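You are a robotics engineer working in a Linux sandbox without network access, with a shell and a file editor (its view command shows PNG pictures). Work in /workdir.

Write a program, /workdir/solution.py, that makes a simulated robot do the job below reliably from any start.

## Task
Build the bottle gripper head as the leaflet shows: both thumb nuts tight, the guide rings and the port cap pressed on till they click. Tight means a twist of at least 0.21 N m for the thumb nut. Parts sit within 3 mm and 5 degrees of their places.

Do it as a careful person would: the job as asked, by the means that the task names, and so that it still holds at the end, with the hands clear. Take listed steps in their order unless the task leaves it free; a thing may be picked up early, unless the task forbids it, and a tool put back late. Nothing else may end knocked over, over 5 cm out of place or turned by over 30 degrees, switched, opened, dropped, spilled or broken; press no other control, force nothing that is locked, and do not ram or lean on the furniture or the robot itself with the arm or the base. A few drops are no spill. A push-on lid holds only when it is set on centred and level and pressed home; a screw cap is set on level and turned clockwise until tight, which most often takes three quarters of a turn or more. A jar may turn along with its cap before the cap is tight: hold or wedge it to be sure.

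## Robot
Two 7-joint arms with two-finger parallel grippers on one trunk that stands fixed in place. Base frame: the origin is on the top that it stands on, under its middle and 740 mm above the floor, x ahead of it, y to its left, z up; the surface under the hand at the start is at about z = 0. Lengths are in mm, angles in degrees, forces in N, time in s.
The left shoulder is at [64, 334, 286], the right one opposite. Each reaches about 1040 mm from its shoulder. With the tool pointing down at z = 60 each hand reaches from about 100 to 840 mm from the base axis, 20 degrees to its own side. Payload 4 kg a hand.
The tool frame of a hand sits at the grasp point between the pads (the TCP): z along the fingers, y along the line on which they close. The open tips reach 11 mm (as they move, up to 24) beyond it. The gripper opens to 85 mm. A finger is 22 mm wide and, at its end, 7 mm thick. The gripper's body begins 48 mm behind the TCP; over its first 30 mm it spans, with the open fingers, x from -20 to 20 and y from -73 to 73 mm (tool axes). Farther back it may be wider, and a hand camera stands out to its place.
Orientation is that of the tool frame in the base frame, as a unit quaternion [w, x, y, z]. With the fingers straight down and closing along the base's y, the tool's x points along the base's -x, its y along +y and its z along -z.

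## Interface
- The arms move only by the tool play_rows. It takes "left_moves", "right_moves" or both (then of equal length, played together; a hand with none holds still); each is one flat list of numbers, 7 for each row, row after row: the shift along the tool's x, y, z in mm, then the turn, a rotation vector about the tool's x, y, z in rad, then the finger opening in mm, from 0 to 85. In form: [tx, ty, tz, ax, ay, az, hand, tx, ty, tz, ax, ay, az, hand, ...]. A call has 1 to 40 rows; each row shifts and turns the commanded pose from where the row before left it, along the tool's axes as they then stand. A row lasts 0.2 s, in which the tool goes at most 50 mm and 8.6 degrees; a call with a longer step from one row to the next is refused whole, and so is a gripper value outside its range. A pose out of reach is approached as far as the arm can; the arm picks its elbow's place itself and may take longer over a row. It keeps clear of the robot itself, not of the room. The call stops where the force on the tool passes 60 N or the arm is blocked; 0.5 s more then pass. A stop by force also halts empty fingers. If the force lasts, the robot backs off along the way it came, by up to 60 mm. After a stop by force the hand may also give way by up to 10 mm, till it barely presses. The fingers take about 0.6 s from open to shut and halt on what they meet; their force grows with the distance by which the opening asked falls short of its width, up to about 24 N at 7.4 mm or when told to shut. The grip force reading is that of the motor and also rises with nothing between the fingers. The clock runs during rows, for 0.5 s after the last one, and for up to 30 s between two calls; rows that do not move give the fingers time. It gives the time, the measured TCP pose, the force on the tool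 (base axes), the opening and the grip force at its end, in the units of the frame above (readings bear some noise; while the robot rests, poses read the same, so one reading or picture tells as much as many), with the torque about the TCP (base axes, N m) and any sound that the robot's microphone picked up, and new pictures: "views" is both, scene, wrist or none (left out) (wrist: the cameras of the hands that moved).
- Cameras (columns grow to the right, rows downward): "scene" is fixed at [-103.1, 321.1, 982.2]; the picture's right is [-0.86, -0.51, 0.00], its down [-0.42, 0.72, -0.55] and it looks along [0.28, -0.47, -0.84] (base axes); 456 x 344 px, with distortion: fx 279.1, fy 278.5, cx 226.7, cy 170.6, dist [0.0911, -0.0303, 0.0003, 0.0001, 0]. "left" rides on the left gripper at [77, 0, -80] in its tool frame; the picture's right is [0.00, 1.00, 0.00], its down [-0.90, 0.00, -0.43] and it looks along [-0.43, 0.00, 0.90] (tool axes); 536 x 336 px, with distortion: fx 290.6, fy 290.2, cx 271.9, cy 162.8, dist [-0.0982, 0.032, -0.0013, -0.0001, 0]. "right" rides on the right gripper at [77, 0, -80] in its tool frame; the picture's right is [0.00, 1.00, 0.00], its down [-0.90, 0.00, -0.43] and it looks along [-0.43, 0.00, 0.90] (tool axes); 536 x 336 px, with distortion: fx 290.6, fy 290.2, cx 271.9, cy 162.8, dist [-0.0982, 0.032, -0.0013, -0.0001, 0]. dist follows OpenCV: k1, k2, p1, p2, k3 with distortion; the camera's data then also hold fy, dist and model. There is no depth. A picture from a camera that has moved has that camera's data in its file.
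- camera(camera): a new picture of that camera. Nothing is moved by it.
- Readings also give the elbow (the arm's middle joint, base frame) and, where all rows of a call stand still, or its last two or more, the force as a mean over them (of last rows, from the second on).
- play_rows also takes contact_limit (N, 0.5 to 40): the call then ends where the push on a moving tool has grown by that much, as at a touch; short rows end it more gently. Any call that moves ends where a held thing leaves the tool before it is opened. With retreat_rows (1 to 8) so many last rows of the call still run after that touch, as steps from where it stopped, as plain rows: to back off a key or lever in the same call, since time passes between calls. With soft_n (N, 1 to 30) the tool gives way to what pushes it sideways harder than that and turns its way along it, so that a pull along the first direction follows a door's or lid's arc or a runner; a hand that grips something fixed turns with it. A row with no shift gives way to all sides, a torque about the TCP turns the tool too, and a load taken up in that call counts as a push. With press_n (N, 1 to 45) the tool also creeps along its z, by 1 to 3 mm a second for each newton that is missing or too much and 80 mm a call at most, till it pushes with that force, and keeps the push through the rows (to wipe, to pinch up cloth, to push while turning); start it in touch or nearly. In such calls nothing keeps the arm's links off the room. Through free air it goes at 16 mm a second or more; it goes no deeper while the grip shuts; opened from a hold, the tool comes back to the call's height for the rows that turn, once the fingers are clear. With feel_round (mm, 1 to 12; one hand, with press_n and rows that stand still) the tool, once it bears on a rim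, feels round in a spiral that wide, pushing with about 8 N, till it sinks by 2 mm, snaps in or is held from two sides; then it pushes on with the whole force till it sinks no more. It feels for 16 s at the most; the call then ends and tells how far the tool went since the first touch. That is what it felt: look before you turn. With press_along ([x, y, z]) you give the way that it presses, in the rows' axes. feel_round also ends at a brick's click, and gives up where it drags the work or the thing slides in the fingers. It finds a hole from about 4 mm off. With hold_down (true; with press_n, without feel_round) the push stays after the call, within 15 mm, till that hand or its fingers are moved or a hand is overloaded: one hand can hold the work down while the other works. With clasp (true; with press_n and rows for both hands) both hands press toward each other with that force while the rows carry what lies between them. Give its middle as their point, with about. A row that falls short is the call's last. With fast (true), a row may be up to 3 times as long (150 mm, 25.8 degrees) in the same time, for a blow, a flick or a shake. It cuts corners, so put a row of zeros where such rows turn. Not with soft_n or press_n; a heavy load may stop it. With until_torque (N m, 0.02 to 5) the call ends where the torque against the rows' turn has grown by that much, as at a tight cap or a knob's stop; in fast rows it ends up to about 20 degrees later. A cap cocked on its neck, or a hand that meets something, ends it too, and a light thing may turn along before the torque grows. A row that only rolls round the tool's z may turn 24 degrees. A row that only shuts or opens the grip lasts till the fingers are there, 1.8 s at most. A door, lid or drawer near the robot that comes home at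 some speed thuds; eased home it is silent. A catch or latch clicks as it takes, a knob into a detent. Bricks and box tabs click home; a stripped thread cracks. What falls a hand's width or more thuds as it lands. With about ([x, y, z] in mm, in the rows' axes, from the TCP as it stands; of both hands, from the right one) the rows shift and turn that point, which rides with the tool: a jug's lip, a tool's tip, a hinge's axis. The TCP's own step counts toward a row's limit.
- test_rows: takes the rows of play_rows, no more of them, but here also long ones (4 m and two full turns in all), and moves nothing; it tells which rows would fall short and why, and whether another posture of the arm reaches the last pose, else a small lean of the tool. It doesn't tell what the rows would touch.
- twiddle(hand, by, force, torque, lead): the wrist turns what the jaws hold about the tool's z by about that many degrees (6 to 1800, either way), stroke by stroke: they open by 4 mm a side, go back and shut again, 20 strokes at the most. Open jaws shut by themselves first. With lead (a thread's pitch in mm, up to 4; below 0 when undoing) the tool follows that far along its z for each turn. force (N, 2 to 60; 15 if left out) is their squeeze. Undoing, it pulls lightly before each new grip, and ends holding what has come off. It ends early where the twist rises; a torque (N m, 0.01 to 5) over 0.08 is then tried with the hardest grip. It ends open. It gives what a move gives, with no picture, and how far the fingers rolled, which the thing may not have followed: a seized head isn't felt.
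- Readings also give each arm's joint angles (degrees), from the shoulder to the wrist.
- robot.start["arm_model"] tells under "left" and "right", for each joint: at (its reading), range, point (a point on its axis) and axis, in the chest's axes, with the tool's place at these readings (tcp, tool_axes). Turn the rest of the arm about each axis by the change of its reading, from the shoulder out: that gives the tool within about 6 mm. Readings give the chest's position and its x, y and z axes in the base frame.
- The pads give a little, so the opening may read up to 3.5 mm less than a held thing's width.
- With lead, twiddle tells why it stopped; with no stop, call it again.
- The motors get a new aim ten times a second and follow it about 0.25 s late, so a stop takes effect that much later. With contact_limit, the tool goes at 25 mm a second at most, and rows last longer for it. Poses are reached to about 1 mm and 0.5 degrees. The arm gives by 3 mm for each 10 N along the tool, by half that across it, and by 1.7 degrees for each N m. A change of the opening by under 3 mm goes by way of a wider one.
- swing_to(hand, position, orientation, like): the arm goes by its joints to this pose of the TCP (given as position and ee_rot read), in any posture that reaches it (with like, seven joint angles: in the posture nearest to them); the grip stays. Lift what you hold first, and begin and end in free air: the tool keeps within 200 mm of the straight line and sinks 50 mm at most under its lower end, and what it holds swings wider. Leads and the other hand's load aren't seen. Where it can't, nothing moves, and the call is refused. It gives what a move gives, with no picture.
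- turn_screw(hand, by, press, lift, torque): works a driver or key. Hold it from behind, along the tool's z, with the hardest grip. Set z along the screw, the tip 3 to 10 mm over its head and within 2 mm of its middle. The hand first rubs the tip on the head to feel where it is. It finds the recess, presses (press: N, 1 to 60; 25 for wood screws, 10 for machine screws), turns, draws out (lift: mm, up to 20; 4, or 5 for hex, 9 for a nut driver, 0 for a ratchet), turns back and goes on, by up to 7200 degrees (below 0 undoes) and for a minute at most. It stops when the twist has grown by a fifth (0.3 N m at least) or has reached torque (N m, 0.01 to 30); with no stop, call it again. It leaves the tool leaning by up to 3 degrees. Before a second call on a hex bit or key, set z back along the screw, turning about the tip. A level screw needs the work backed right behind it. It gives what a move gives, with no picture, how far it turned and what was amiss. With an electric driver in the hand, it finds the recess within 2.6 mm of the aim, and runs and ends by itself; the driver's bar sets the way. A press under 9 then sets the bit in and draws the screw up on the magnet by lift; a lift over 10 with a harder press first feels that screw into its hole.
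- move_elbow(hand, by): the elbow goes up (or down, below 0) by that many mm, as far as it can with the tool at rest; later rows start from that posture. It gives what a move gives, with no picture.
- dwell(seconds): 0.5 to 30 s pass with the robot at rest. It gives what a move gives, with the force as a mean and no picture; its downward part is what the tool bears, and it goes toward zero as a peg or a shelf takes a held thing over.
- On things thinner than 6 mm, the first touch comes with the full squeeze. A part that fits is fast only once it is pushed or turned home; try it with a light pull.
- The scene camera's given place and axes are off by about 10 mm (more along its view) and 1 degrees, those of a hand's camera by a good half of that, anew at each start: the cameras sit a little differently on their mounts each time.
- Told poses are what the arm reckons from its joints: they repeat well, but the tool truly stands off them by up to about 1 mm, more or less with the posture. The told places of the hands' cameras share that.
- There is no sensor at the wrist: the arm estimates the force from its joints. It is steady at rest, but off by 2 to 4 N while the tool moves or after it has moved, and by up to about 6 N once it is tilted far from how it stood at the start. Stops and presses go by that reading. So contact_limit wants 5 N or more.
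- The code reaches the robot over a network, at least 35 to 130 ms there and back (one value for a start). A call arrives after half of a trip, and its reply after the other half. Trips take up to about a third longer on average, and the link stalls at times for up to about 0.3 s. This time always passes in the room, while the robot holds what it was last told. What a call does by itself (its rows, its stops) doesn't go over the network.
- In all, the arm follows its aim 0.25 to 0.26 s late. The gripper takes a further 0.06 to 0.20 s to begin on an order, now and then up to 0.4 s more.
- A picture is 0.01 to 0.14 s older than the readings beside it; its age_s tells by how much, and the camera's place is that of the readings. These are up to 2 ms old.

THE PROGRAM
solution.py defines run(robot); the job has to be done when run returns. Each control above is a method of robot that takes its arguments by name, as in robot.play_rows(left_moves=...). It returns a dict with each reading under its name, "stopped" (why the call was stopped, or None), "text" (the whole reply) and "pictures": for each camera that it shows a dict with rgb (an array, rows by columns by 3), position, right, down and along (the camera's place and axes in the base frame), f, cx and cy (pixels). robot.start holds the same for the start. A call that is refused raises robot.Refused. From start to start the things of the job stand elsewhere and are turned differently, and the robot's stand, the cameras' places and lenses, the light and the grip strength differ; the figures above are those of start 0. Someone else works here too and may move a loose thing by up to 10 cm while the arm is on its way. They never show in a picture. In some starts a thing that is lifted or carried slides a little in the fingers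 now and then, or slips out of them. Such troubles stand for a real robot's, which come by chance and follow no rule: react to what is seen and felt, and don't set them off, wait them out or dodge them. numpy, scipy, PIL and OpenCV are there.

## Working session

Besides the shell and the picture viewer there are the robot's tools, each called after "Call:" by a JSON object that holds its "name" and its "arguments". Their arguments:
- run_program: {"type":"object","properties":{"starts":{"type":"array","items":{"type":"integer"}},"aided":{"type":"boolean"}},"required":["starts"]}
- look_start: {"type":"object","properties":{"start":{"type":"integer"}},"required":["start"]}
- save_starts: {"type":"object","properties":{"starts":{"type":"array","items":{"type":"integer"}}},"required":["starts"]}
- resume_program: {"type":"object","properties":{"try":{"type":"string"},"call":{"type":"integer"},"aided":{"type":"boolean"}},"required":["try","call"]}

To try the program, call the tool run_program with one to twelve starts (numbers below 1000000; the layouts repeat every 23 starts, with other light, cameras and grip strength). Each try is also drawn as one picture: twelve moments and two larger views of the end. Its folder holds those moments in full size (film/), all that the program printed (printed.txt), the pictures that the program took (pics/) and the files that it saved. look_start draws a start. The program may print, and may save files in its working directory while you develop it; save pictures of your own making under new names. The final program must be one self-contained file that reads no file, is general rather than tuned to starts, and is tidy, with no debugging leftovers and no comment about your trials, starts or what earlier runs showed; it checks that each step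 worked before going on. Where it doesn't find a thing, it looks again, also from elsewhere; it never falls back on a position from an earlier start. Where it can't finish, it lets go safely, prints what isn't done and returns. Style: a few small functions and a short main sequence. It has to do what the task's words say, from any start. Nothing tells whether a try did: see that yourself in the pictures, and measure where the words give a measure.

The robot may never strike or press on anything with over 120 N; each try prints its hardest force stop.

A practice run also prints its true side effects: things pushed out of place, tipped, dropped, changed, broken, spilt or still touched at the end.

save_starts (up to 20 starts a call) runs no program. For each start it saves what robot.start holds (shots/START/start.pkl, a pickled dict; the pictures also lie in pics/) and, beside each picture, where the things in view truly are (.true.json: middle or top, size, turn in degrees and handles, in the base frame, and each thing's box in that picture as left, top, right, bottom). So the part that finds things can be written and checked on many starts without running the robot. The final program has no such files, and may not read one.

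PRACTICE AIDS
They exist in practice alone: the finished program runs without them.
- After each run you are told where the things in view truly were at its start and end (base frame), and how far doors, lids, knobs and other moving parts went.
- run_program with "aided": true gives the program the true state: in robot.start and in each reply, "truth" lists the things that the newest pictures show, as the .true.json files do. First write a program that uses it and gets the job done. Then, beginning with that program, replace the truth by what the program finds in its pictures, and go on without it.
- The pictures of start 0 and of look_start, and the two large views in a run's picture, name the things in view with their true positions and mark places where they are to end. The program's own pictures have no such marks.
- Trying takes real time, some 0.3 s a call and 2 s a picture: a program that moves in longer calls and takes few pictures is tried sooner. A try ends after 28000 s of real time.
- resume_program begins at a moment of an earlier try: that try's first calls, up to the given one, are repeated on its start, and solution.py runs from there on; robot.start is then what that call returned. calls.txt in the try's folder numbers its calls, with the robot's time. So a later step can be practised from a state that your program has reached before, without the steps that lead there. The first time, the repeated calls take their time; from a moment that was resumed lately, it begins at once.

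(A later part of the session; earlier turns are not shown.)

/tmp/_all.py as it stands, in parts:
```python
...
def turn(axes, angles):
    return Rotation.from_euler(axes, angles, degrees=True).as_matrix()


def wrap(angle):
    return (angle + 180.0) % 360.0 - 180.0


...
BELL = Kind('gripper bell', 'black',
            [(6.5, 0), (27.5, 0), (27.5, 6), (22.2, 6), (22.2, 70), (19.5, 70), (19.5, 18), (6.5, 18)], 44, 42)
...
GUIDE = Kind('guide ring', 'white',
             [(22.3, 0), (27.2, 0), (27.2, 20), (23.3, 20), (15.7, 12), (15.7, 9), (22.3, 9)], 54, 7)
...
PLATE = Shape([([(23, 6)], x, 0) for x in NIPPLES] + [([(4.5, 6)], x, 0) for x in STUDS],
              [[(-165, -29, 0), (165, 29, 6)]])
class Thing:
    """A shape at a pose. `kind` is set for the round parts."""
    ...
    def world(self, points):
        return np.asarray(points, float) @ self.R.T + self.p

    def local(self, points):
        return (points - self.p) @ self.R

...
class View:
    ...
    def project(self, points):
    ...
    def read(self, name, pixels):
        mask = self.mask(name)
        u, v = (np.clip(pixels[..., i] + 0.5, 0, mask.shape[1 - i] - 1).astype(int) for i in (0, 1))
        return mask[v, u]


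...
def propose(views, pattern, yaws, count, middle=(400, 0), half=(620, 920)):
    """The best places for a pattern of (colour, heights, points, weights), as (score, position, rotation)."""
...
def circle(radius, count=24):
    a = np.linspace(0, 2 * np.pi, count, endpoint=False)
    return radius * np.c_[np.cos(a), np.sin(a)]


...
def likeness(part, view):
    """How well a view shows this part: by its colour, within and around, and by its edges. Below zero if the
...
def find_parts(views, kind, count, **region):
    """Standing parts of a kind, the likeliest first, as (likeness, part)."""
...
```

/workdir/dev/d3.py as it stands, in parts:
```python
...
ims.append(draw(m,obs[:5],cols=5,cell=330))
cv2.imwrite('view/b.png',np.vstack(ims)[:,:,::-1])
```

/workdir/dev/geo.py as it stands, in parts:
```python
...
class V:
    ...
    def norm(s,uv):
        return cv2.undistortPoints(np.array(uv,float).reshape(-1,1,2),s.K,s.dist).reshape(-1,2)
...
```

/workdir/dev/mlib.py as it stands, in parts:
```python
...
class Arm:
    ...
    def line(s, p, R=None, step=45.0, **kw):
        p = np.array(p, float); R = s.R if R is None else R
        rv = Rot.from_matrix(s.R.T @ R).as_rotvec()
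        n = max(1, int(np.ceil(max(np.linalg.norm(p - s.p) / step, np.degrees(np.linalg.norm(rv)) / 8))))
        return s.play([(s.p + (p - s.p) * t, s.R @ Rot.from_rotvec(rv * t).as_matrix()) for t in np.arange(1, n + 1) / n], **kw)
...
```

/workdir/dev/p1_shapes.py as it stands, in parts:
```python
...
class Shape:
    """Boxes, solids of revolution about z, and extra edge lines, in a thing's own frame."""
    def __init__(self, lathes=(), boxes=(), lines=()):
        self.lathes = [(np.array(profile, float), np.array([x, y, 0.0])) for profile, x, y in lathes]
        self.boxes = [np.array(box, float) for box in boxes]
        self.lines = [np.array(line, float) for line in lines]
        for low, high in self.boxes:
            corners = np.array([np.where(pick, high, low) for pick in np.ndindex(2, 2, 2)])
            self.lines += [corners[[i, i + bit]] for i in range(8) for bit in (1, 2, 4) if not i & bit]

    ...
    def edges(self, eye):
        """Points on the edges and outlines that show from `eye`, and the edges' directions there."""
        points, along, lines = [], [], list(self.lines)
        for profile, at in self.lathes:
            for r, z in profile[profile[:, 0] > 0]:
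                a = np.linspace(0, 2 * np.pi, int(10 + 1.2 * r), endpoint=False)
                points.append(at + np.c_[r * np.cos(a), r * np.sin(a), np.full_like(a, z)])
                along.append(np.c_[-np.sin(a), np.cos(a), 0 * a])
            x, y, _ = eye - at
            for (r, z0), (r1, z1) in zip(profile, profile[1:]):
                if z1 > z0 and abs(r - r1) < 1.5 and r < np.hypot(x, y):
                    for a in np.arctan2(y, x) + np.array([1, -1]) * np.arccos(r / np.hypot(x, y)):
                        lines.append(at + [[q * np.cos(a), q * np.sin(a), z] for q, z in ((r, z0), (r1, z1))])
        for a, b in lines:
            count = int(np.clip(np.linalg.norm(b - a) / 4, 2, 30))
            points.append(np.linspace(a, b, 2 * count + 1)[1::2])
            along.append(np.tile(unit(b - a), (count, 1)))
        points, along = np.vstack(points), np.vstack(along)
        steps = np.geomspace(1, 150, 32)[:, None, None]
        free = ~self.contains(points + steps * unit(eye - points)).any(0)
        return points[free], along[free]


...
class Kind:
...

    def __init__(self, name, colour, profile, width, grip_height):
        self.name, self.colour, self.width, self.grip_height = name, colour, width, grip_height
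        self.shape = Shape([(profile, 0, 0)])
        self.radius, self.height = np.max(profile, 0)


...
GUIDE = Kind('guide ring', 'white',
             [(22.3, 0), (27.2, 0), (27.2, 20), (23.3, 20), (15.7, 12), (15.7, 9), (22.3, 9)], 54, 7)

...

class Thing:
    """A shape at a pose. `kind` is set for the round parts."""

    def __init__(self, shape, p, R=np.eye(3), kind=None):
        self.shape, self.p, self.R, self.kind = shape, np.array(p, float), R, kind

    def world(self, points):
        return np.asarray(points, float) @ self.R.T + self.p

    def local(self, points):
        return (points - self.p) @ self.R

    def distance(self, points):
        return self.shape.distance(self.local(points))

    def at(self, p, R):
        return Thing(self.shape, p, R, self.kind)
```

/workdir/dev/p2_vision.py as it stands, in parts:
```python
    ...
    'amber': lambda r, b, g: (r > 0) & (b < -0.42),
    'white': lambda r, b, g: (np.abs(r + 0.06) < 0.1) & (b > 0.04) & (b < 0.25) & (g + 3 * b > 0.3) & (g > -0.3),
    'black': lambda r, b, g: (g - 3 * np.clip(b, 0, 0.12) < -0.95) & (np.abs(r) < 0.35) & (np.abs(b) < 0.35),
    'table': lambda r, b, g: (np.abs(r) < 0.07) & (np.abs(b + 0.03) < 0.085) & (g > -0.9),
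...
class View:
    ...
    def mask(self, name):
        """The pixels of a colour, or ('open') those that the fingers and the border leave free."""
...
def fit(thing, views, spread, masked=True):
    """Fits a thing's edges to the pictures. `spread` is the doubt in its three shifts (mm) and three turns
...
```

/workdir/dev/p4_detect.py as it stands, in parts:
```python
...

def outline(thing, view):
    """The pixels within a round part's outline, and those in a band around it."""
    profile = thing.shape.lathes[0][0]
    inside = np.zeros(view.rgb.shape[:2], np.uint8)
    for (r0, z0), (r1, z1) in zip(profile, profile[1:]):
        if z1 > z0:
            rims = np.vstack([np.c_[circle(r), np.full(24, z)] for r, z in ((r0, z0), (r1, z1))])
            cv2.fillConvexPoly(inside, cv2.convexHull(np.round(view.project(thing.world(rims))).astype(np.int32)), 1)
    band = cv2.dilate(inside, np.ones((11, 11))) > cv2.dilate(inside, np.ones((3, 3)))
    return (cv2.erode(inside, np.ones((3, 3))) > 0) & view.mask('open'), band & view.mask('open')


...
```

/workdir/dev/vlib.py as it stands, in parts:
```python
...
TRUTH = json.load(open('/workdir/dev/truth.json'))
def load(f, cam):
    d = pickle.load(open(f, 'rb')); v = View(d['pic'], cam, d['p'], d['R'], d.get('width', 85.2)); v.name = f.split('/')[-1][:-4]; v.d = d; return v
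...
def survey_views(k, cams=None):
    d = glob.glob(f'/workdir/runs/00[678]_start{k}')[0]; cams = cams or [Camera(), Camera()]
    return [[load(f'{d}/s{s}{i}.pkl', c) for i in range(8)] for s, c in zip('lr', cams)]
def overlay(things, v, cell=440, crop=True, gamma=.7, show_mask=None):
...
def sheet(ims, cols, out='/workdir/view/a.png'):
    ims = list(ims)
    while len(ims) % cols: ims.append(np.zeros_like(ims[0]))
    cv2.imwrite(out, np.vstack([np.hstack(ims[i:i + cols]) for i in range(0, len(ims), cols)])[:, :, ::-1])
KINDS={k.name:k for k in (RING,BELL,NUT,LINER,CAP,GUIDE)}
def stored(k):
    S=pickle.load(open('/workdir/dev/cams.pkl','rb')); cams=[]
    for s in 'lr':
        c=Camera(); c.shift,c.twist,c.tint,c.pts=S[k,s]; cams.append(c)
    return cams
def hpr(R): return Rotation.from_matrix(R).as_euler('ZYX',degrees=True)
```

```bash
cd /workdir && cat > /tmp/t6.py <<'E'
exec(open('dev/vlib.py').read())
for k in range(int(sys.argv[1]),23,2):
    a,b=survey_views(k,stored(k)); vs=a+b; t=time.time(); s=f'{k} '
    for n,kind in KINDS.items():
        T=[np.array(o['centre'][:2]) for o in TRUTH[str(k)] if o['name']==n]
        F=find_parts(vs,kind,12); tp=[];fp=[]
        for q in T:
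            m=[f for f in F if np.linalg.norm(f[1].p[:2]-q)<8]; tp.append(f'{m[0][0]:.2f}' if m else f'MISS{q}')
        fp=[f'{f[0]:.2f}@{f[1].p[0]:.0f},{f[1].p[1]:.0f}' for f in F if f[0]>.4 and min(np.linalg.norm(f[1].p[:2]-q) for q in T)>=8]
        s+=f"| {n.split()[-1] if n[:2]!='gu' else 'guide'} {min(tp) if not any('M' in a for a in tp) else tp} {' '.join(fp)}"
    print(s,round(time.time()-t),flush=True)
E
python3 /tmp/t6.py 0 > /tmp/o0 & python3 /tmp/t6.py 1 > /tmp/o1; wait; sort -n /tmp/o0 /tmp/o1
cat > /tmp/t7.py <<'E'
exec(open('dev/vlib.py').read())
ims=[]
for k in (6,11,22,8,2,15):
    a,b=survey_views(k,stored(k)); vs=a+b; m,p=pickle.load(open(f'/tmp/mp{k}.pkl','rb')); P=Thing(PLATE,*p)
    vs=sorted(vs,key=lambda v:-v.read('open',v.project(P.world([[x,0,0] for x in range(-160,161,20)]))).sum()+np.linalg.norm(v.eye-P.p)/200)
    for v in vs[:2]: v.name=f'{k} {v.name}'; ims.append(overlay([P],v,460))
sheet(ims,4)
E
python3 /tmp/t7.py
```

```text
0 | ring 1.28 | bell 1.02 | nut 1.21 0.67@327,-248 0.59@228,-451 0.48@289,-492| liner 0.91 | cap 1.26 | guide ['MISS[ 267. -574.]', 'MISS[ 334. -398.]', 'MISS[  28. -511.]']  5
1 | ring 1.22 | bell 0.90 | nut 1.23 0.59@220,-189 0.58@356,-100 0.48@453,-257| liner 0.96 | cap 1.21 | guide 0.88  6
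2 | ring 1.27 | bell 0.91 | nut 1.16 0.68@356,-665 0.68@193,-379 0.48@184,-768 0.46@343,-688| liner 1.12 | cap 1.30 0.44@227,841| guide ['MISS[ 136. -224.]', 'MISS[  15. -659.]', '0.99']  5
3 | ring 1.29 | bell 0.79 0.60@562,875| nut 1.15 0.67@382,-209 0.62@23,-476 0.58@377,-497| liner 0.92 | cap 1.29 | guide ['MISS[ 117. -239.]', 'MISS[ 217. -579.]', 'MISS[ 257. -305.]']  5
4 | ring 1.23 | bell 0.83 | nut 1.22 0.60@367,-305 0.59@310,-107 0.44@436,-9| liner 1.12 | cap 1.30 | guide 1.05  6
5 | ring 1.27 | bell 0.88 | nut 1.20 0.71@61,-187 0.69@327,-116 0.57@216,-82| liner 1.26 | cap 1.30 | guide ['1.11', '1.14', 'MISS[ 41. 183.]'] 0.42@466,511 6
6 | ring 1.28 | bell 0.98 | nut 0.98 0.75@164,-421 0.55@270,-795 0.53@434,-621 0.41@314,835| liner 0.84 | cap 1.29 0.51@231,836| guide ['MISS[ 193. -535.]', 'MISS[  40. -652.]', '0.81']  5
7 | ring 1.17 | bell 0.80 | nut 1.21 0.71@227,190 0.61@-93,-61 0.49@411,155| liner 0.93 | cap 1.26 | guide 0.91  5
8 | ring ['1.25', '1.29', 'MISS[211.  90.]'] | bell ['0.95', '0.93', 'MISS[-119.   11.]'] | nut 1.26 0.65@588,137 0.60@657,12 0.58@864,50| liner 1.16 0.43@385,-193| cap 1.29 | guide 0.95  6
9 | ring 1.28 | bell 0.99 | nut 1.23 0.71@309,-158 0.53@429,-257 0.52@384,-47| liner 1.26 0.53@436,59| cap 1.29 | guide ['MISS[200. 245.]', '0.97', '0.98'] 0.46@524,-335 6
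10 | ring 1.26 | bell 0.85 | nut 1.14 0.63@333,-296 0.61@193,-482 0.57@174,-393| liner 0.94 | cap 1.22 | guide 0.96  6
11 | ring 1.24 | bell 0.92 | nut 1.22 0.68@325,-527 0.64@121,11 0.52@392,-426| liner 1.19 | cap 1.30 | guide ['1.17', '1.04', 'MISS[ 145. -528.]']  6
12 | ring 1.26 | bell 0.90 | nut 1.25 0.69@32,-242 0.61@53,-229 0.61@14,-451 0.57@454,-433| liner 0.82 | cap 1.29 | guide 0.95  6
13 | ring 1.05 | bell 0.98 | nut 1.20 0.67@109,-188 0.62@199,-307 0.49@491,-129| liner 1.09 | cap 1.25 | guide 0.93  6
14 | ring 1.28 | bell 1.03 | nut 1.21 0.73@210,-360 0.63@155,-232 0.61@237,-637| liner 1.03 0.50@445,-439| cap 1.23 | guide ['MISS[ 135. -456.]', '1.04', '1.09']  5
15 | ring 1.22 | bell 0.83 | nut 1.10 0.74@456,-584 0.73@213,-447 0.69@424,-404 0.65@450,-601| liner 0.80 | cap 1.17 | guide ['0.58', '0.79', 'MISS[  93. -443.]']  5
16 | ring 1.23 | bell 0.89 | nut 0.56 0.60@337,-639 0.47@485,-665 0.42@322,-662| liner 1.07 | cap 1.28 0.42@217,828| guide ['MISS[  64. -434.]', 'MISS[ 321. -514.]', 'MISS[ 100. -701.]']  5
17 | ring 1.29 | bell 0.96 | nut 1.26 0.76@427,-221 0.75@210,-65 0.62@380,-153| liner 1.14 | cap 1.29 | guide ['MISS[ 235. -355.]', '1.01', '0.93']  5
18 | ring 1.27 | bell ['1.00', 'MISS[406. 593.]', 'MISS[113. 654.]'] | nut 1.22 0.66@240,-162 0.64@360,114 0.56@405,-282 0.51@366,103| liner 1.13 | cap 1.30 | guide 1.00  6
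19 | ring 1.13 | bell ['0.95', '0.90', 'MISS[363. 652.]'] | nut 1.22 0.64@189,-159 0.62@275,-82 0.56@388,-59 0.43@385,-76| liner 1.09 | cap 1.11 | guide ['1.04', '1.11', 'MISS[ 105. -218.]'] 0.48@523,-332 6
20 | ring 1.22 | bell 0.87 0.41@4,-23| nut 1.24 0.69@253,-229 0.66@174,-327 0.55@353,-76| liner 1.21 | cap 1.26 | guide ['1.10', '0.95', 'MISS[ 374. -462.]'] 0.43@473,-487 5
21 | ring 1.23 | bell 0.95 | nut 1.26 0.70@180,152 0.64@384,-199 0.63@216,-1| liner 1.16 | cap 1.30 | guide 1.10 0.41@524,-340 6
22 | ring 0.41 | bell 0.86 0.63@463,876| nut 1.27 0.68@100,-455 0.64@122,-520 0.60@-14,-165 0.56@-33,-174| liner 1.09 | cap 1.30 | guide ['MISS[ -65. -356.]', '1.02', '0.95']  4
```

View /workdir/view/a.png

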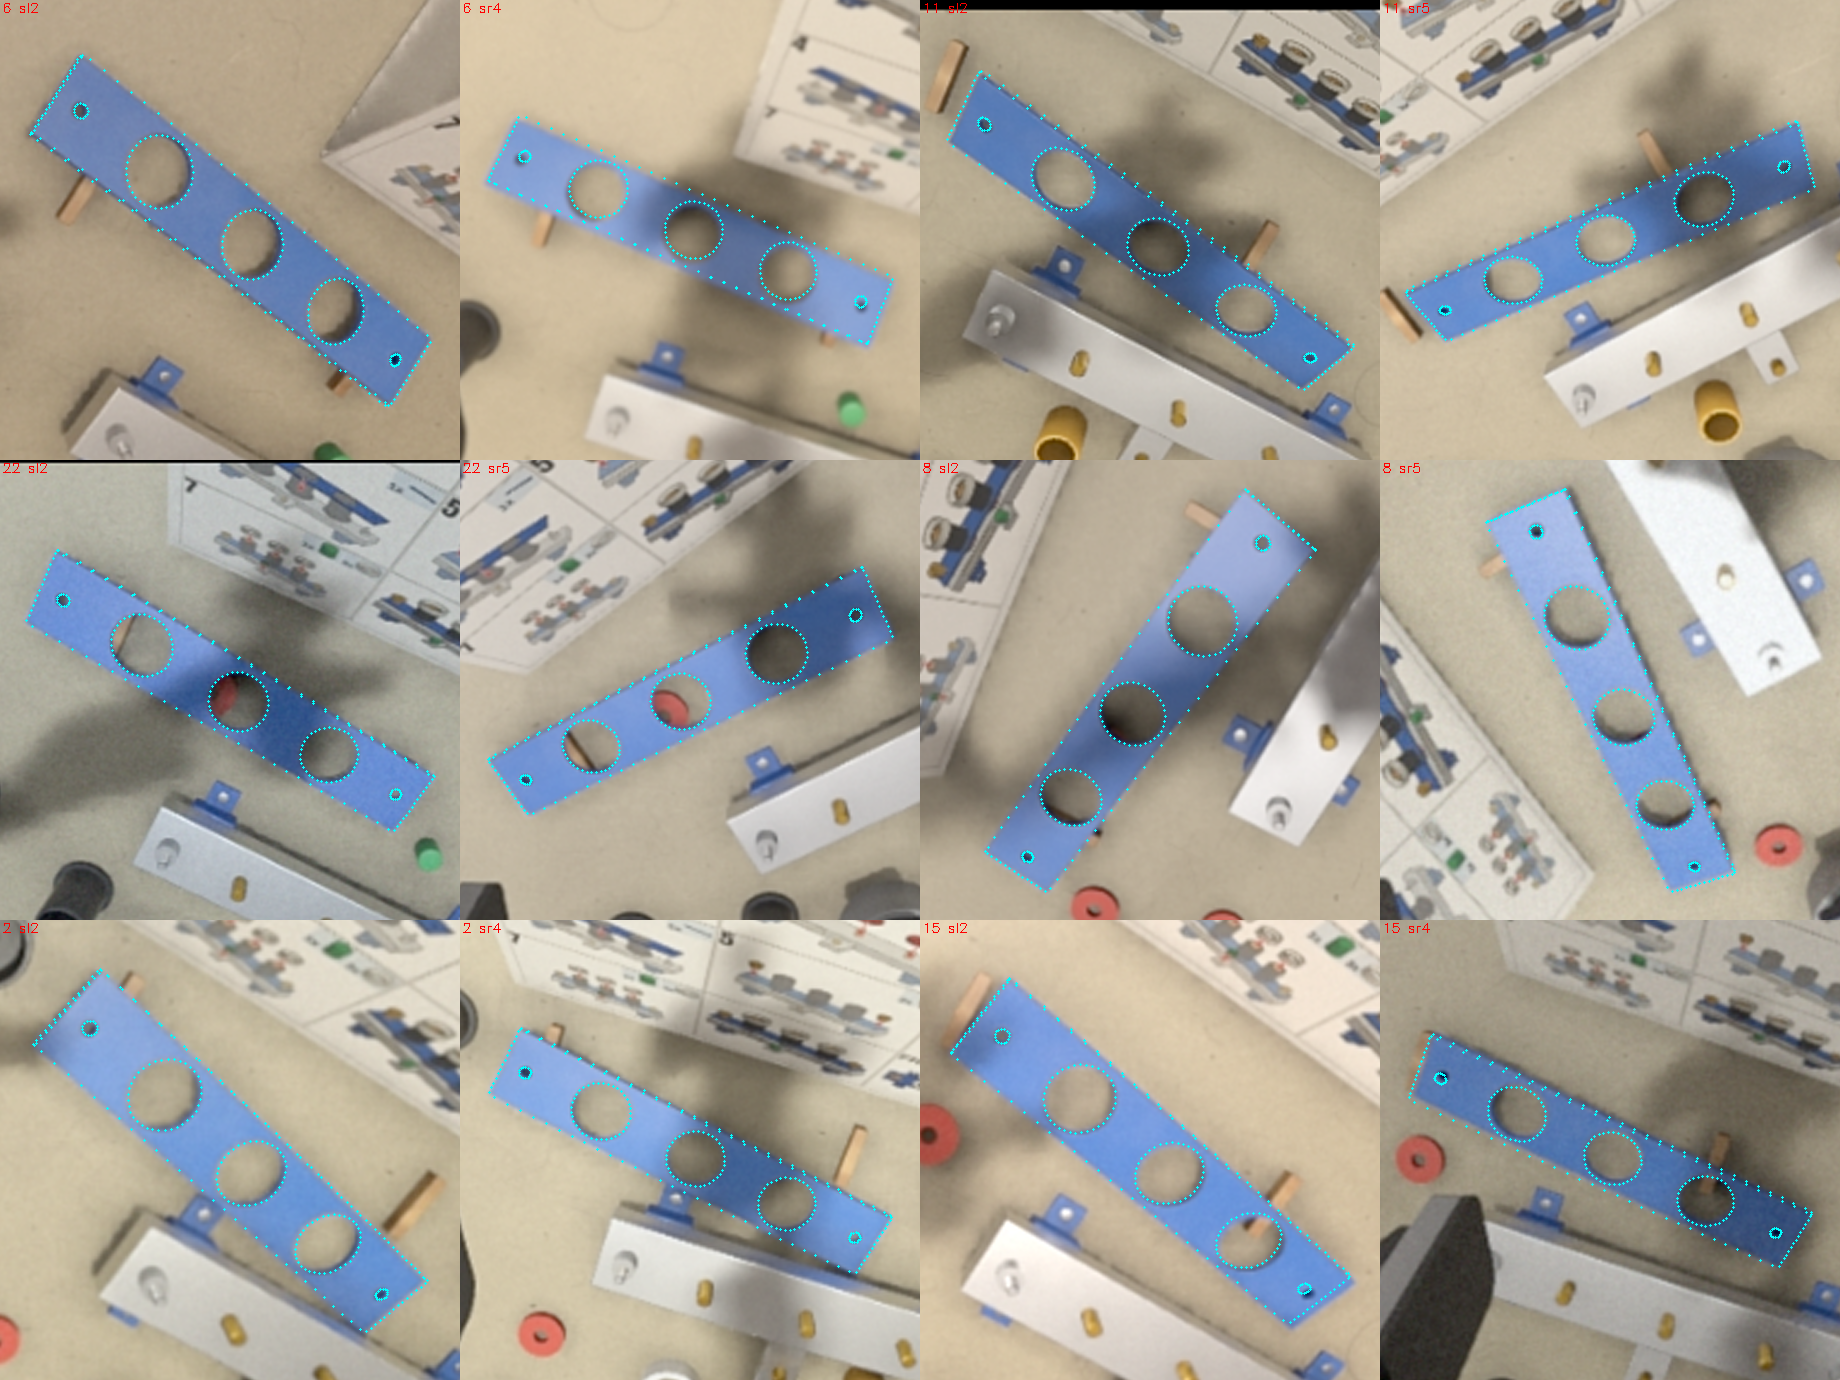

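```bash
cd /workdir && cat > /tmp/t8.py <<'E'
exec(open('dev/vlib.py').read())
ims=[]
for k,kind,xy in ((0,GUIDE,(267,-574)),(3,GUIDE,(257,-305)),(16,GUIDE,(321,-514)),(22,GUIDE,(-65,-356)),(18,BELL,(406,593)),(18,BELL,(113,654)),(19,BELL,(363,652)),(8,BELL,(-119,11))):
    a,b=survey_views(k,stored(k)); vs=a+b; P=Thing(kind.shape,[*xy,0],kind=kind)
    vs=[v for v in vs if v.read('open',v.project(P.p))]
    print(k,[round(likeness(P,v),2) for v in vs],[(round(float(s),2),p[:2]) for s,p,R in propose(vs,[(kind.colour,[0.25*kind.height,.9*kind.height],np.vstack([circle(.6*kind.width/2),circle(.8*kind.width/2),circle(kind.width/2+7)]),np.repeat([1,1,-1.5],24)/48)],[0],2,middle=xy,half=(60,60))])
    for v in (vs*2)[:2]:
        v.name=f'{k} {v.name}'; ims.append(overlay([P],v,230)); ims.append(overlay([P],v,230,show_mask=kind.colour))
sheet(ims,8)
E
python3 /tmp/t8.py
```

```text
0 [np.float64(0.37), np.float64(0.53), np.float64(0.6), 0.0, np.float64(0.46)] [(0.38, array([ 271., -574.])), (0.13, array([ 299., -594.]))]
3 [np.float64(0.62), np.float64(0.43), np.float64(0.24), np.float64(0.25), np.float64(0.4), np.float64(0.44), np.float64(0.57), 0.0, np.float64(0.33), np.float64(0.31)] [(0.47, array([ 253., -269.])), (0.24, array([ 257., -309.]))]
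16 [np.float64(0.52), np.float64(0.64), np.float64(0.71), np.float64(0.45), np.float64(0.58)] [(0.39, array([ 321., -518.])), (0.12, array([ 285., -510.]))]
22 [0.0, np.float64(0.28), 0.0, np.float64(0.51), 0.0, 0.0] [(0.22, array([ -73., -356.])), (0.15, array([-105., -352.]))]
18 [0.0, np.float64(0.68), np.float64(0.32), np.float64(0.63), 0.0] [(0.37, array([410., 581.]))]
18 [np.float64(0.65), np.float64(0.32)] [(0.43, array([117., 654.]))]
19 [np.float64(0.56), np.float64(0.25), np.float64(0.56), 0.0] [(0.39, array([363., 644.]))]
8 [np.float64(0.03), 0.0, np.float64(0.21)] [(0.5, array([-163.,   27.])), (0.48, array([-79.,  11.]))]
```

View /workdir/view/a.png

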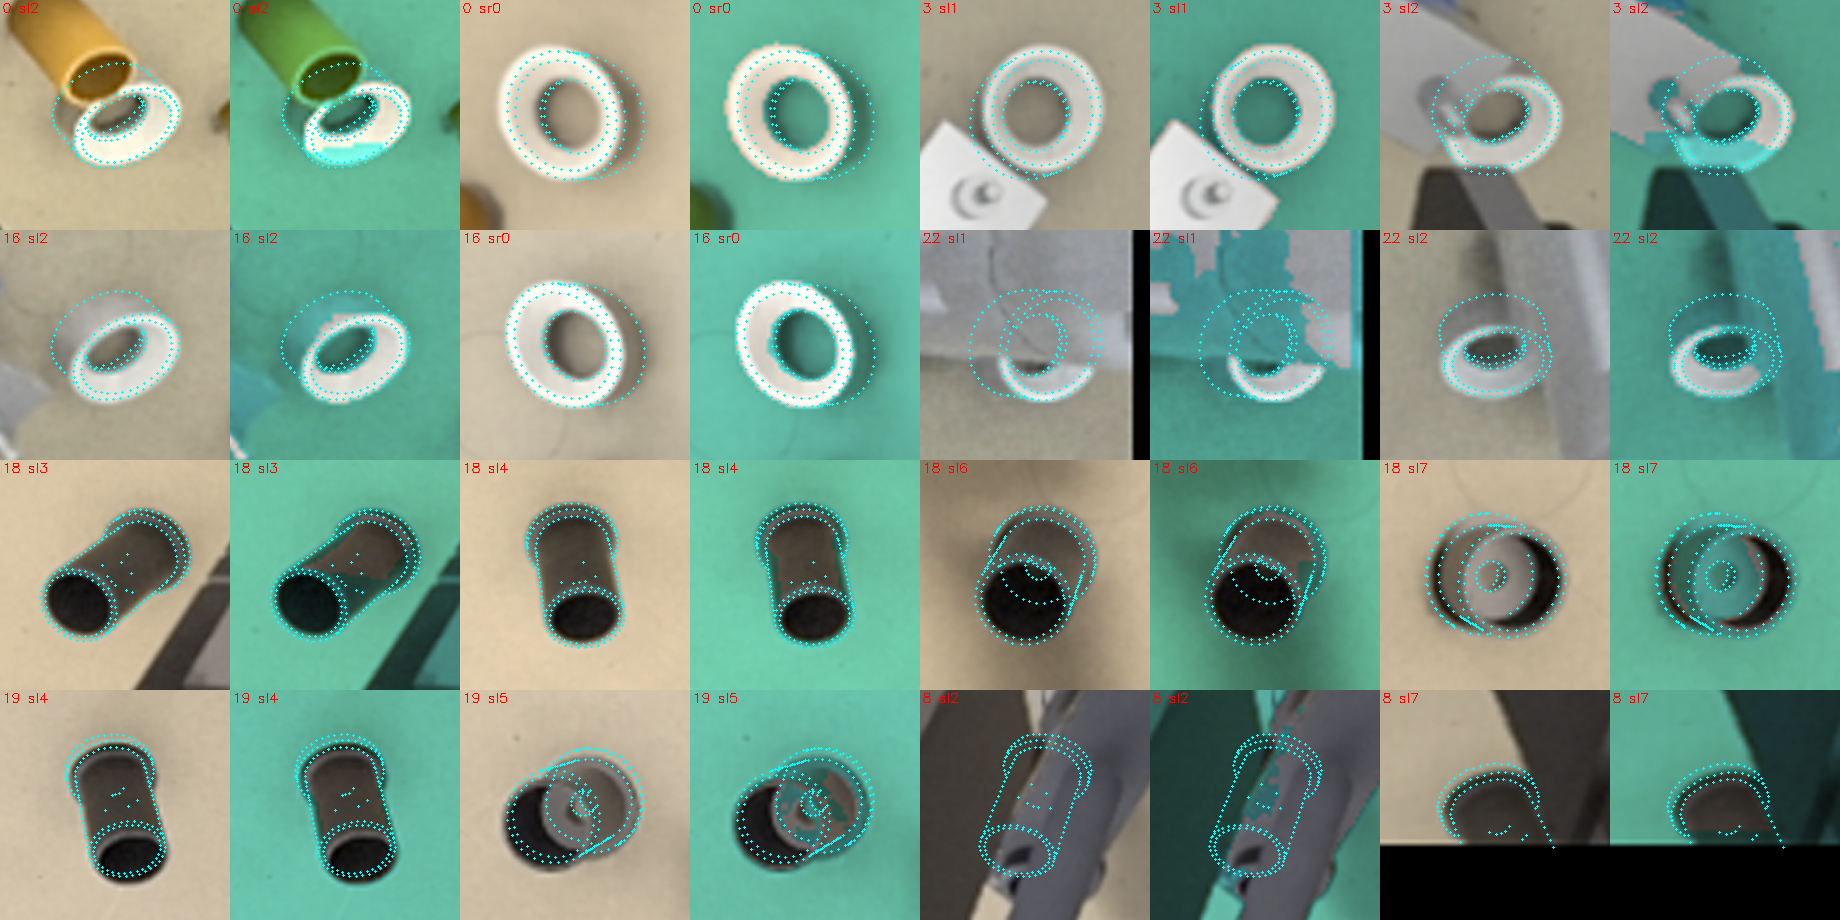

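```bash
cd /workdir && python3 - <<'E'
import re
def sub(f,a,b,n=1):
    s=open(f).read(); assert a in s,(f,a); open(f,'w').write(s.replace(a,b))
sub('dev/p1_shapes.py',"steps = np.geomspace(1, 150, 32)[:, None, None]","steps = np.r_[1:10:1.0, 10:60:2.5, 60:150:8.0][:, None, None]")
sub('dev/p1_shapes.py','''    def __init__(self, name, colour, profile, width, grip_height):
        self.name, self.colour, self.width, self.grip_height = name, colour, width, grip_height
''','''    def __init__(self, name, colour, profile, width, grip_height, coloured_from=0):
        self.name, self.colour, self.width, self.grip_height = name, colour, width, grip_height
        self.coloured_from = coloured_from
''')
sub('dev/p1_shapes.py',"(22.3, 9)], 54, 7)","(22.3, 9)], 54, 7, 18)")
sub('dev/p2_vision.py',"(g - 3 * np.clip(b, 0, 0.12) < -0.95) & (np.abs(r) < 0.35) & (np.abs(b) < 0.35)","(g - 3 * np.clip(b, 0, 0.12) < -0.85) & (r < 0.3) & (np.abs(b) < 0.35) | (g + r < -1.4)")
sub('dev/p2_vision.py',"(np.abs(r + 0.06) < 0.1) & (b > 0.04) & (b < 0.25) & (g + 3 * b > 0.3) & (g > -0.3)","(np.abs(r + 0.06) < 0.13) & (b < 0.25) & (g + 3 * b > 0.3) & (g > -0.2)")
s=open('dev/p4_detect.py').read()
i=s.index('def outline(')
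s=s[:i]+'''def outline(part, view):
    """The pixels within the coloured portion of a round part, and those in a band around it."""
    profile, inside = part.shape.lathes[0][0], np.zeros(view.rgb.shape[:2], np.uint8)
    for (r0, z0), (r1, z1) in zip(profile, profile[1:]):
        if z1 > z0:
            rims = [np.c_[circle(r), np.full(24, max(z, part.kind.coloured_from))] for r, z in ((r0, z0), (r1, z1))]
            pixels = np.round(view.project(part.world(np.vstack(rims)))).astype(np.int32)
            cv2.fillConvexPoly(inside, cv2.convexHull(pixels), 1)
    band = cv2.dilate(inside, np.ones((11, 11))) > cv2.dilate(inside, np.ones((3, 3)))
    return (cv2.erode(inside, np.ones((3, 3))) > 0) & view.mask('open'), band & view.mask('open')


def likeness(part, view):
    """How well a view shows this part: by its colour, within and around, and by its edges. Below zero if the
    view shows the table there."""
    if not view.read('open', view.project(part.world([0, 0, part.kind.height / 2]))):
        return 0.0
    inside, band = outline(part, view)
    if inside.sum() < 20 or not band.any():
        return 0.0
    colour = view.mask(part.kind.colour)
    if (view.mask('table') & ~colour)[inside].mean() > 0.8:
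        return -0.5
    fill = min(colour[inside].mean() / 0.65, 1) - 0.7 * colour[band].mean()
    return fill * fit(part, [view], [1, 1, 0, 0, 0, 0])[1] if fill > 0.3 else 0.0


def find_parts(views, kind, count, **region):
    """Standing parts of a kind, as (likeness, part)."""
    r, heights = kind.width / 2, [max(0.25 * kind.height, kind.coloured_from), 0.9 * kind.height]
    points, found = np.vstack([circle(0.7 * r), circle(0.85 * r), circle(r + 7)]), []
    pattern = [(kind.colour, heights, points, np.repeat([1, 1, -1.8], 24) / 48)]
    for _, p, R in propose(views, pattern, [0], count, **region):
        spot = p + np.c_[points[:48], np.full(48, heights[1])]
        showing = [view for view in views if view.read(kind.colour, view.project(spot)).mean() > 0.3]
        if showing:
            part, _ = fit(Thing(kind.shape, p, R, kind), showing, [4, 4, 0, 0, 0, 0])
            marks = np.sort([0] + [likeness(part, view) for view in views])
            found.append((marks[-1] + 0.3 * marks[-2] + marks[marks < 0].sum(), part))
    return found


def find_leaflet(points):
    """The leaflet's stand, from the points of its printed face, which leans back by 20 degrees."""
    points = points[(points[:, 2] > 25) & (points[:, 2] < 270) & (np.hypot(*points[:, :2].T) < 1000)]
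    best, leaflet = 15, None
    for yaw in range(0, 360):
        R = turn('z', yaw)
        along, back, z = (points @ R).T
        back = back - z * np.tan(np.radians(20))
        near = np.abs(back - back[:, None]) < 5
        if len(points) and near.sum(1).max() > best:
            on = near[near.sum(1).argmax()]
            best, ends = on.sum(), np.percentile(along[on], [1, 99])
            leaflet = Thing(LEAFLET, R @ [ends.mean(), np.median(back[on]), 0], R)
    return leaflet
'''
open('dev/p4_detect.py','w').write(s)
sub('dev/p1_shapes.py','''

class Thing:''','''LEAFLET = Shape(boxes=[[(-215, 0.364 * z - 3, z), (215, 195 - 0.364 * z, z + 20)] for z in range(0, 260, 20)])


class Thing:''')
E
cat > /tmp/t6.py <<'E'
exec(open('dev/vlib.py').read())
for k in range(int(sys.argv[1]),23,2):
    cams=stored(k); a,b=survey_views(k,cams); vs=a+b; t=time.time(); s=f'{k} '
    L=find_leaflet(np.vstack([c.pts for c in cams])); o=[o for o in TRUTH[str(k)] if o['name']=='leaflet']
    s+=f"{L.world([0,96,0])[:2].round()} {round(hpr(L.R)[0])} "+(f"({o[0]['centre'][:2]} {o[0]['yaw']})" if o else '')
    F=sorted([f for kind in KINDS.values() for f in find_parts(vs,kind,24)],key=lambda f:-f[0]); G=[]
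    for f in F:
        if f[0]>.35 and all(np.linalg.norm(f[1].p-g[1].p)>f[1].kind.radius+g[1].kind.radius-3 for g in G): G.append(f)
    for n,kind in KINDS.items():
        T=[np.array(o['centre'][:2]) for o in TRUTH[str(k)] if o['name']==n]
        F=[f for f in G if f[1].kind is kind]; tp=[];fp=[]
        for q in T:
            m=[f for f in F if np.linalg.norm(f[1].p[:2]-q)<8]; tp.append(f'{m[0][0]:.2f}' if m else f'MISS{q}')
        fp=[f'{f[0]:.2f}@{f[1].p[0]:.0f},{f[1].p[1]:.0f}' for f in F if min(np.linalg.norm(f[1].p[:2]-q) for q in T)>=8]
        s+=f"| {n.split()[-1] if n[:2]!='gu' else 'guide'} {min(tp) if not any('M' in a for a in tp) else tp} {' '.join(fp)}"
    print(s,round(time.time()-t),flush=True)
E
python3 /tmp/t6.py 0 > /tmp/o0 & python3 /tmp/t6.py 1 > /tmp/o1; wait; sort -n /tmp/o0 /tmp/o1
```

```text
0 [625. -48.] -94 ([594.0, -215.0] -92.0)| ring 1.28 | bell 1.02 0.70@572,782| nut 1.21 | liner 0.90 | cap 1.23 | guide 1.06  7
1 [572. 208.] -104 ([526.0, 128.0] -98.0)| ring 1.22 | bell 0.95 0.38@83,775| nut 1.23 | liner 0.96 | cap 1.25 | guide 1.07  8
2 [ 569. -149.] -82 ([538.0, -212.0] -88.0)| ring 1.28 | bell 0.89 0.73@568,679| nut 1.15 | liner 1.12 | cap 1.30 0.46@228,842| guide 1.09 0.37@462,-22 8
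3 [544. -61.] -102 ([555.0, -15.0] -88.0)| ring 1.28 | bell 0.83 0.54@568,885 0.38@16,-22| nut 1.19 | liner 1.01 | cap 1.29 | guide 1.08 0.36@522,-643 7
4 [607. 286.] -93 ([592.0, 226.0] -93.0)| ring 1.25 | bell 0.92 | nut 1.21 | liner 1.17 | cap 1.30 | guide 1.15 0.42@532,419 7
5 [578. 114.] -87 | ring 1.29 0.37@582,-910| bell 0.89 | nut 1.20 | liner 1.26 | cap 1.30 | guide 1.01 0.45@467,511 8
6 [ 628. -168.] -94 ([591.0, -376.0] -88.0)| ring 1.27 | bell 0.97 0.65@563,691| nut 0.98 0.42@312,833| liner 0.87 | cap 1.29 0.53@231,837 0.47@154,913| guide 0.89  7
7 [ 480. -314.] -179 ([468.0, -297.0] 179.0)| ring 1.17 | bell 0.94 | nut 1.21 | liner 0.92 | cap 1.26 | guide 0.95 0.39@397,88 7
8 [342. 299.] -1 ([344.0, 290.0] 0.0)| ring ['1.25', '1.28', 'MISS[211.  90.]'] | bell ['1.00', '0.97', 'MISS[-119.   11.]'] 0.37@47,-3| nut 1.26 | liner 1.09 | cap 1.29 | guide 1.16 0.40@451,201 7
9 [598. 321.] -92 ([585.0, 189.0] -92.0)| ring 1.28 | bell 1.01 | nut 1.23 | liner 1.24 | cap 1.29 | guide 1.02 0.42@524,-335 0.42@557,-424 7
10 [ 587. -146.] -73 ([563.0, -190.0] -83.0)| ring 1.25 | bell 0.86 0.49@574,870 0.41@606,-818| nut 1.14 | liner 0.94 | cap 1.23 | guide 1.11  8
11 [551.   3.] -96 ([524.0, -15.0] -88.0)| ring 1.24 | bell 0.91 0.44@528,911| nut 1.20 | liner 1.18 | cap 1.30 | guide 1.17 0.40@453,71 7
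12 [600. -91.] -92 ([592.0, -31.0] -92.0)| ring 1.28 | bell 0.91 | nut 1.24 | liner 0.81 | cap 1.29 | guide 1.06  8
13 [623. 118.] -95 ([593.0, 131.0] -86.0)| ring 1.06 | bell 1.00 0.36@43,-7| nut 1.18 | liner 1.09 | cap 1.24 | guide 1.15 0.37@555,-508 0.36@516,218 7
14 [ 637. -256.] -93 ([600.0, -248.0] -92.0)| ring 1.27 | bell 1.03 | nut 1.22 | liner 0.98 | cap 1.25 | guide 1.15  6
15 [631. -63.] -89 ([579.0, -200.0] -90.0)| ring 1.23 | bell 0.88 | nut 1.10 | liner 0.78 | cap 1.16 | guide 0.71 0.43@524,-731 0.35@512,-117 7
16 [ 592. -338.] -104 ([560.0, -321.0] -97.0)| ring 1.25 | bell 0.98 | nut ['1.23', 'MISS[ 167. -687.]'] | liner 1.05 | cap 1.30 0.43@216,828 0.42@150,911| guide 1.03 0.36@510,-125 7
17 [597.  67.] -102 ([573.0, 67.0] -96.0)| ring 1.29 | bell 1.01 | nut 1.25 | liner 1.24 | cap 1.29 | guide 1.12  8
18 [591. 175.] -90 | ring 1.27 | bell 0.87 0.39@-1,-24| nut 1.20 | liner 1.13 | cap 1.30 | guide 1.20 0.41@527,-332 0.38@473,338 7
19 [594. 207.] -101 | ring 1.20 | bell 0.94 0.40@34,-16| nut 1.22 | liner 1.15 | cap 1.14 | guide 1.17 0.45@523,-330 0.39@490,333 8
20 [579. 181.] -94 | ring 1.22 | bell 0.88 0.37@14,-18| nut 1.24 | liner 1.22 | cap 1.26 | guide 1.08 0.47@472,318 0.39@473,-487 7
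21 [618. 157.] -102 | ring 1.23 | bell 0.96 0.37@41,-14| nut 1.25 | liner 1.16 | cap 1.30 | guide 1.24 0.44@524,-335 0.41@513,-26 0.38@534,354 8
22 [ 517. -213.] -85 ([485.0, -48.0] -84.0)| ring 0.49 | bell 0.85 0.67@494,881 0.43@43,-3| nut 1.27 | liner 1.10 | cap 1.30 | guide 0.88 0.63@508,388 0.35@396,131 6
```

```bash
cd /workdir && cat > /tmp/t9.py <<'E'
exec(open('dev/vlib.py').read())
ims=[]
for k in (0,1,3,6,9,10,15,22):
    cams=stored(k); o=[o for o in TRUTH[str(k)] if o['name']=='leaflet'][0]
    L=Thing(LEAFLET,[*o['centre'][:2],0],turn('z',o['yaw'])); L.p=L.world([0,-96,0])
    im=np.full((330,900,3),255,np.uint8)
    for c,col in zip(cams,((255,0,0),(0,0,255))):
        for x,y,z in L.local(c.pts):
            if abs(x)<300 and -100<y<300 and -20<z<300: cv2.circle(im,(int(x+300),int(300-z)),2,col,-1); cv2.circle(im,(int(y+700),int(300-z)),2,col,-1)
    cv2.rectangle(im,(90,35),(510,300),(0,0,0)); cv2.line(im,(700,300),(796,35),(0,0,0)); cv2.putText(im,str(k),(5,20),0,.6,(0,0,0)); ims.append(im)
sheet(ims,2)
a,b=survey_views(22,stored(22)); ims=[]
for v in a+b:
    x,s=np.meshgrid(np.arange(-260,260,1.2),np.arange(320,-40,-1.2)); P=L.world(np.stack([x,s*.342,s*.94],-1)); uv=v.project(P).astype(np.float32)
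    if v.read('open',uv).mean()>.25: ims.append(cv2.remap(v.rgb,uv[...,0],uv[...,1],1))
sheet(ims,4,'view/b.png')
a=cv2.imread('view/a.png'); b=cv2.imread('view/b.png'); b=np.pad(b,((0,0),(0,a.shape[1]-b.shape[1]),(0,0))); cv2.imwrite('view/a.png',cv2.resize(np.vstack([a,b]),None,fx=.8,fy=.8,interpolation=cv2.INTER_AREA))
E
python3 /tmp/t9.py
```

```text
(no output)
```

View /workdir/view/a.png

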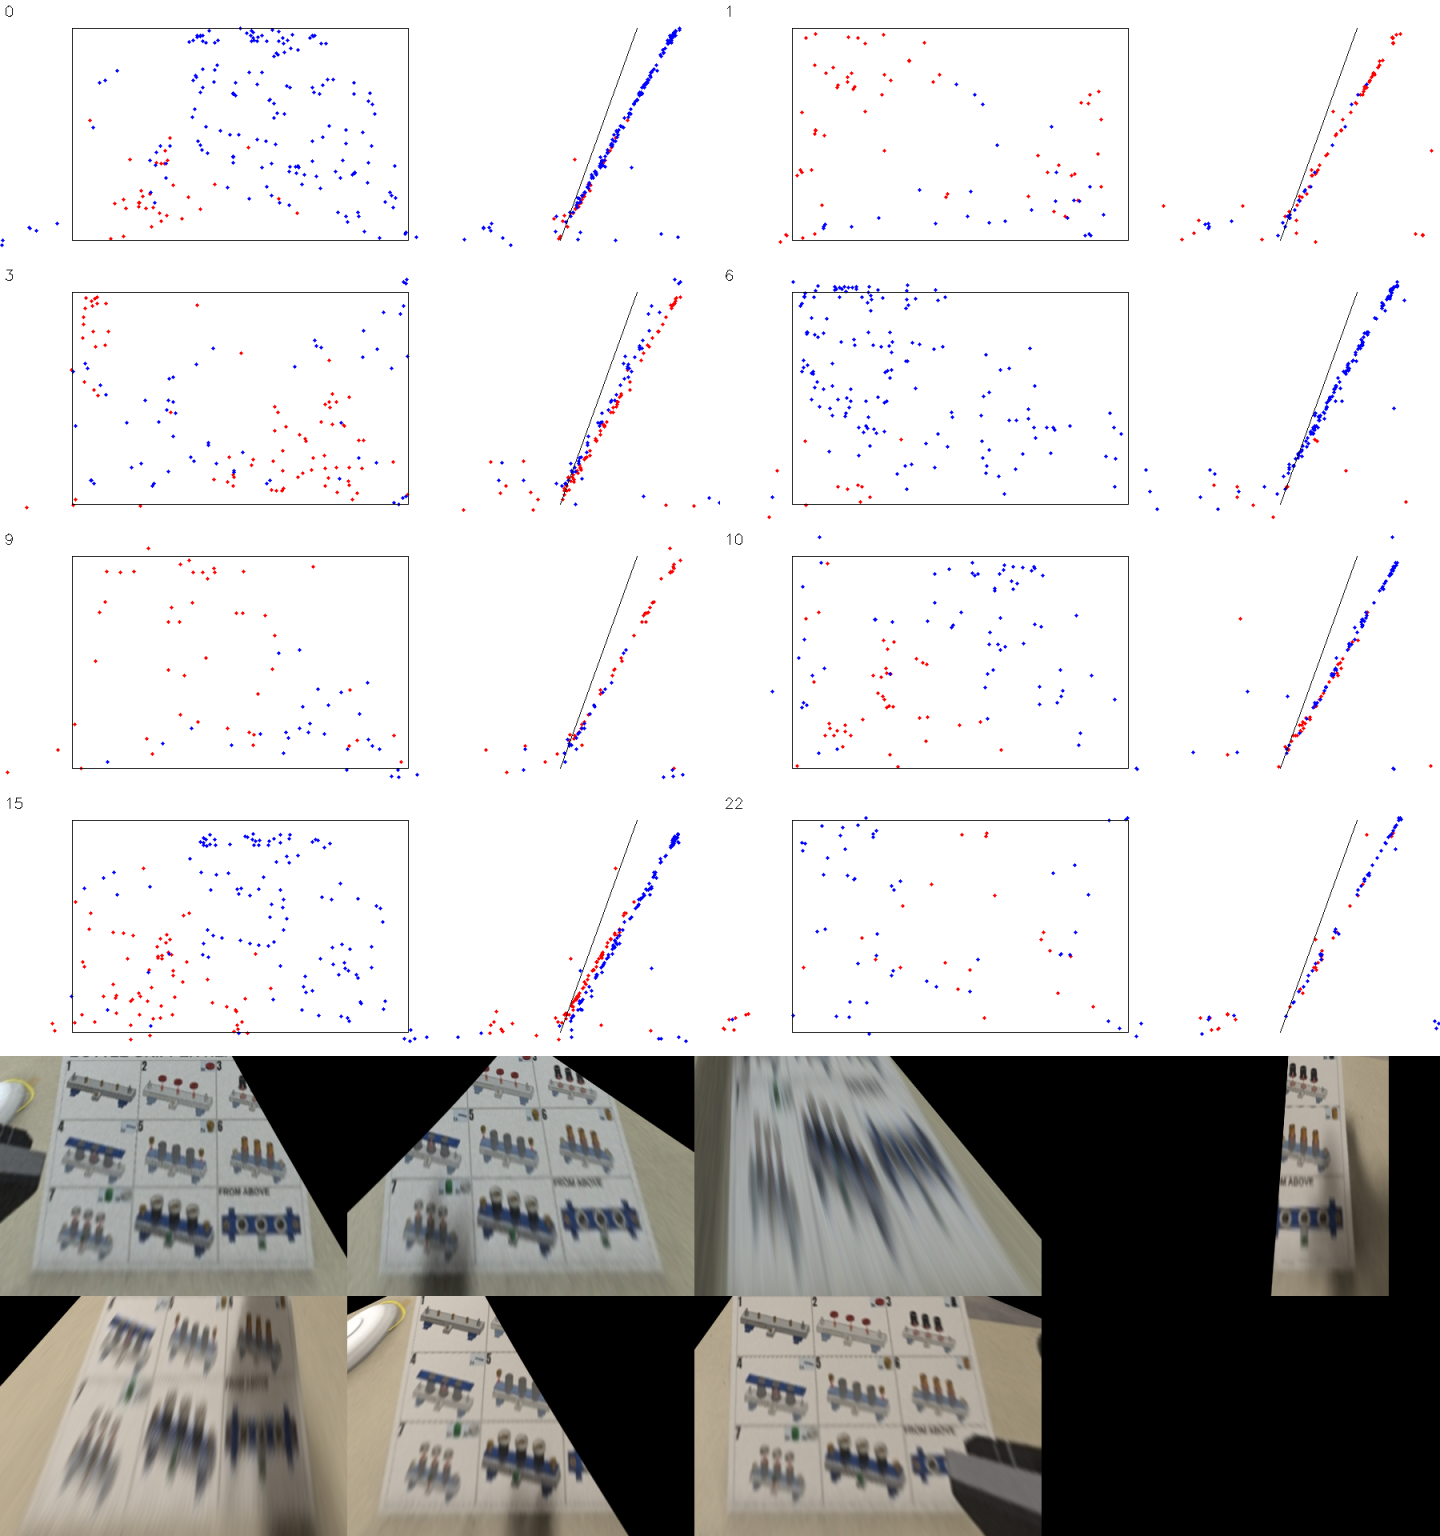

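```bash
cd /workdir && cat > dev/ed.py <<'E'
def sub(f,a,b):
    f='/workdir/dev/'+f if '/' not in f else f
    s=open(f).read(); assert s.count(a)==1,(f,s.count(a),a); open(f,'w').write(s.replace(a,b))
def between(f,a,b,new):
    f='/workdir/dev/'+f if '/' not in f else f
    s=open(f).read(); i=s.index(a); j=s.index(b,i+1) if b else len(s); open(f,'w').write(s[:i]+new+s[j:])
E
python3 - <<'E'
exec(open('dev/ed.py').read())
between('p4_detect.py','def find_leaflet',None,'''def find_leaflet(views, points):
    """The leaflet's stand, from points on its printed face, which leans back by 30 degrees."""
    points = points[(points[:, 2] > 25) & (points[:, 2] < 300) & (np.hypot(*points[:, :2].T) < 1000)]
    best, face = 12, None
    for yaw in range(0, 360) if len(points) > best else ():
        R = turn('z', yaw)
        along, back, z = (points @ R).T
        back = back - z * np.tan(np.radians(30))
        near = np.abs(back - back[:, None]) < 6
        on = near[near.sum(1).argmax()]
        if on.sum() > best:
            best = on.sum()
            face = Thing(LEAFLET_FACE, R @ [np.percentile(along[on], [2, 98]).mean(), np.median(back[on]), 0], R)
    if face is None:
        return None
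    fits = [fit(face.at(face.world([x, 0, 0]), face.R), views, [6, 3, 0, 0, 0, 1.5]) for x in range(-75, 76, 15)]
    face, _ = max(fits, key=lambda f: f[1])
    return Thing(LEAFLET, face.p, face.R)
''')
between('p1_shapes.py','LEAFLET =','\n\nclass Thing','''LEAFLET_FACE = Shape(lines=[[(-210, 0, 1), (210, 0, 1)]] + [[(x, 0, 1), (x, 170, 295)] for x in (-210, 210)])
LEAFLET = Shape(boxes=[[(-215, 0.577 * z - 3, z), (215, 200, z + 20)] for z in range(0, 300, 20)])
''')
sub('p4_detect.py','''    colour = view.mask(part.kind.colour)
    if (view.mask('table') & ~colour)[inside].mean() > 0.8:
        return -0.5
    fill = min(colour[inside].mean() / 0.65, 1) - 0.7 * colour[band].mean()
''','''    colour, table = view.mask(part.kind.colour), view.mask('table')
    if (table & ~colour)[inside].mean() > 0.8:
        return -0.5
    fill = min(colour[inside].mean() / 0.65, 1) - 0.7 * colour[band].mean() - max(0.3 - table[band].mean(), 0)
''')
E
cat > /tmp/t10.py <<'E'
exec(open('dev/vlib.py').read())
ims=[]
for k in range(23):
    cams=stored(k); a,b=survey_views(k,cams); vs=a+b
    L=find_leaflet(vs,np.vstack([c.pts for c in cams])); o=[o for o in TRUTH[str(k)] if o['name']=='leaflet']
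    pickle.dump((L.p,L.R),open(f'/tmp/lf{k}.pkl','wb'))
    if o: print(k,L.local(np.array(o[0]['centre']))[:2].round(),round(wrap(hpr(L.R)[0]-o[0]['yaw']),1),end=' | ')
    if k in(5,8,18,22):
        F=Thing(LEAFLET_FACE,L.p,L.R); 
        for v in sorted(vs,key=lambda v:-v.read('open',v.project(F.world([[x,.577*z,z] for x in(-210,210) for z in range(0,300,20)]))).sum())[:3]: ims.append(overlay([F],v,536,False))
sheet(ims,3)
E
python3 /tmp/t10.py
```

```text
0 [-1. 95.] -0.7 | 1 [ 0. 97.] -0.1 | 2 [ 1. 99.] -0.4 | 3 [-1. 96.] 0.0 | 4 [ 0. 96.] 0.2 | 6 [  1. 101.] -0.7 | 7 [ 1. 99.] 0.1 | 8 [ 1. 96.] -0.1 | 9 [ 1. 97.] -0.2 | 10 [ 1. 96.] -0.1 | 11 [-1. 96.] -0.1 | 12 [ 1. 96.] -0.4 | 13 [ 0. 98.] -0.2 | 14 [ 1. 96.] -0.0 | 15 [ 1. 96.] 0.0 | 16 [ 0. 98.] -0.4 | 17 [-1. 98.] 0.3 | 22 [-144.   97.] 0.3 | 
```

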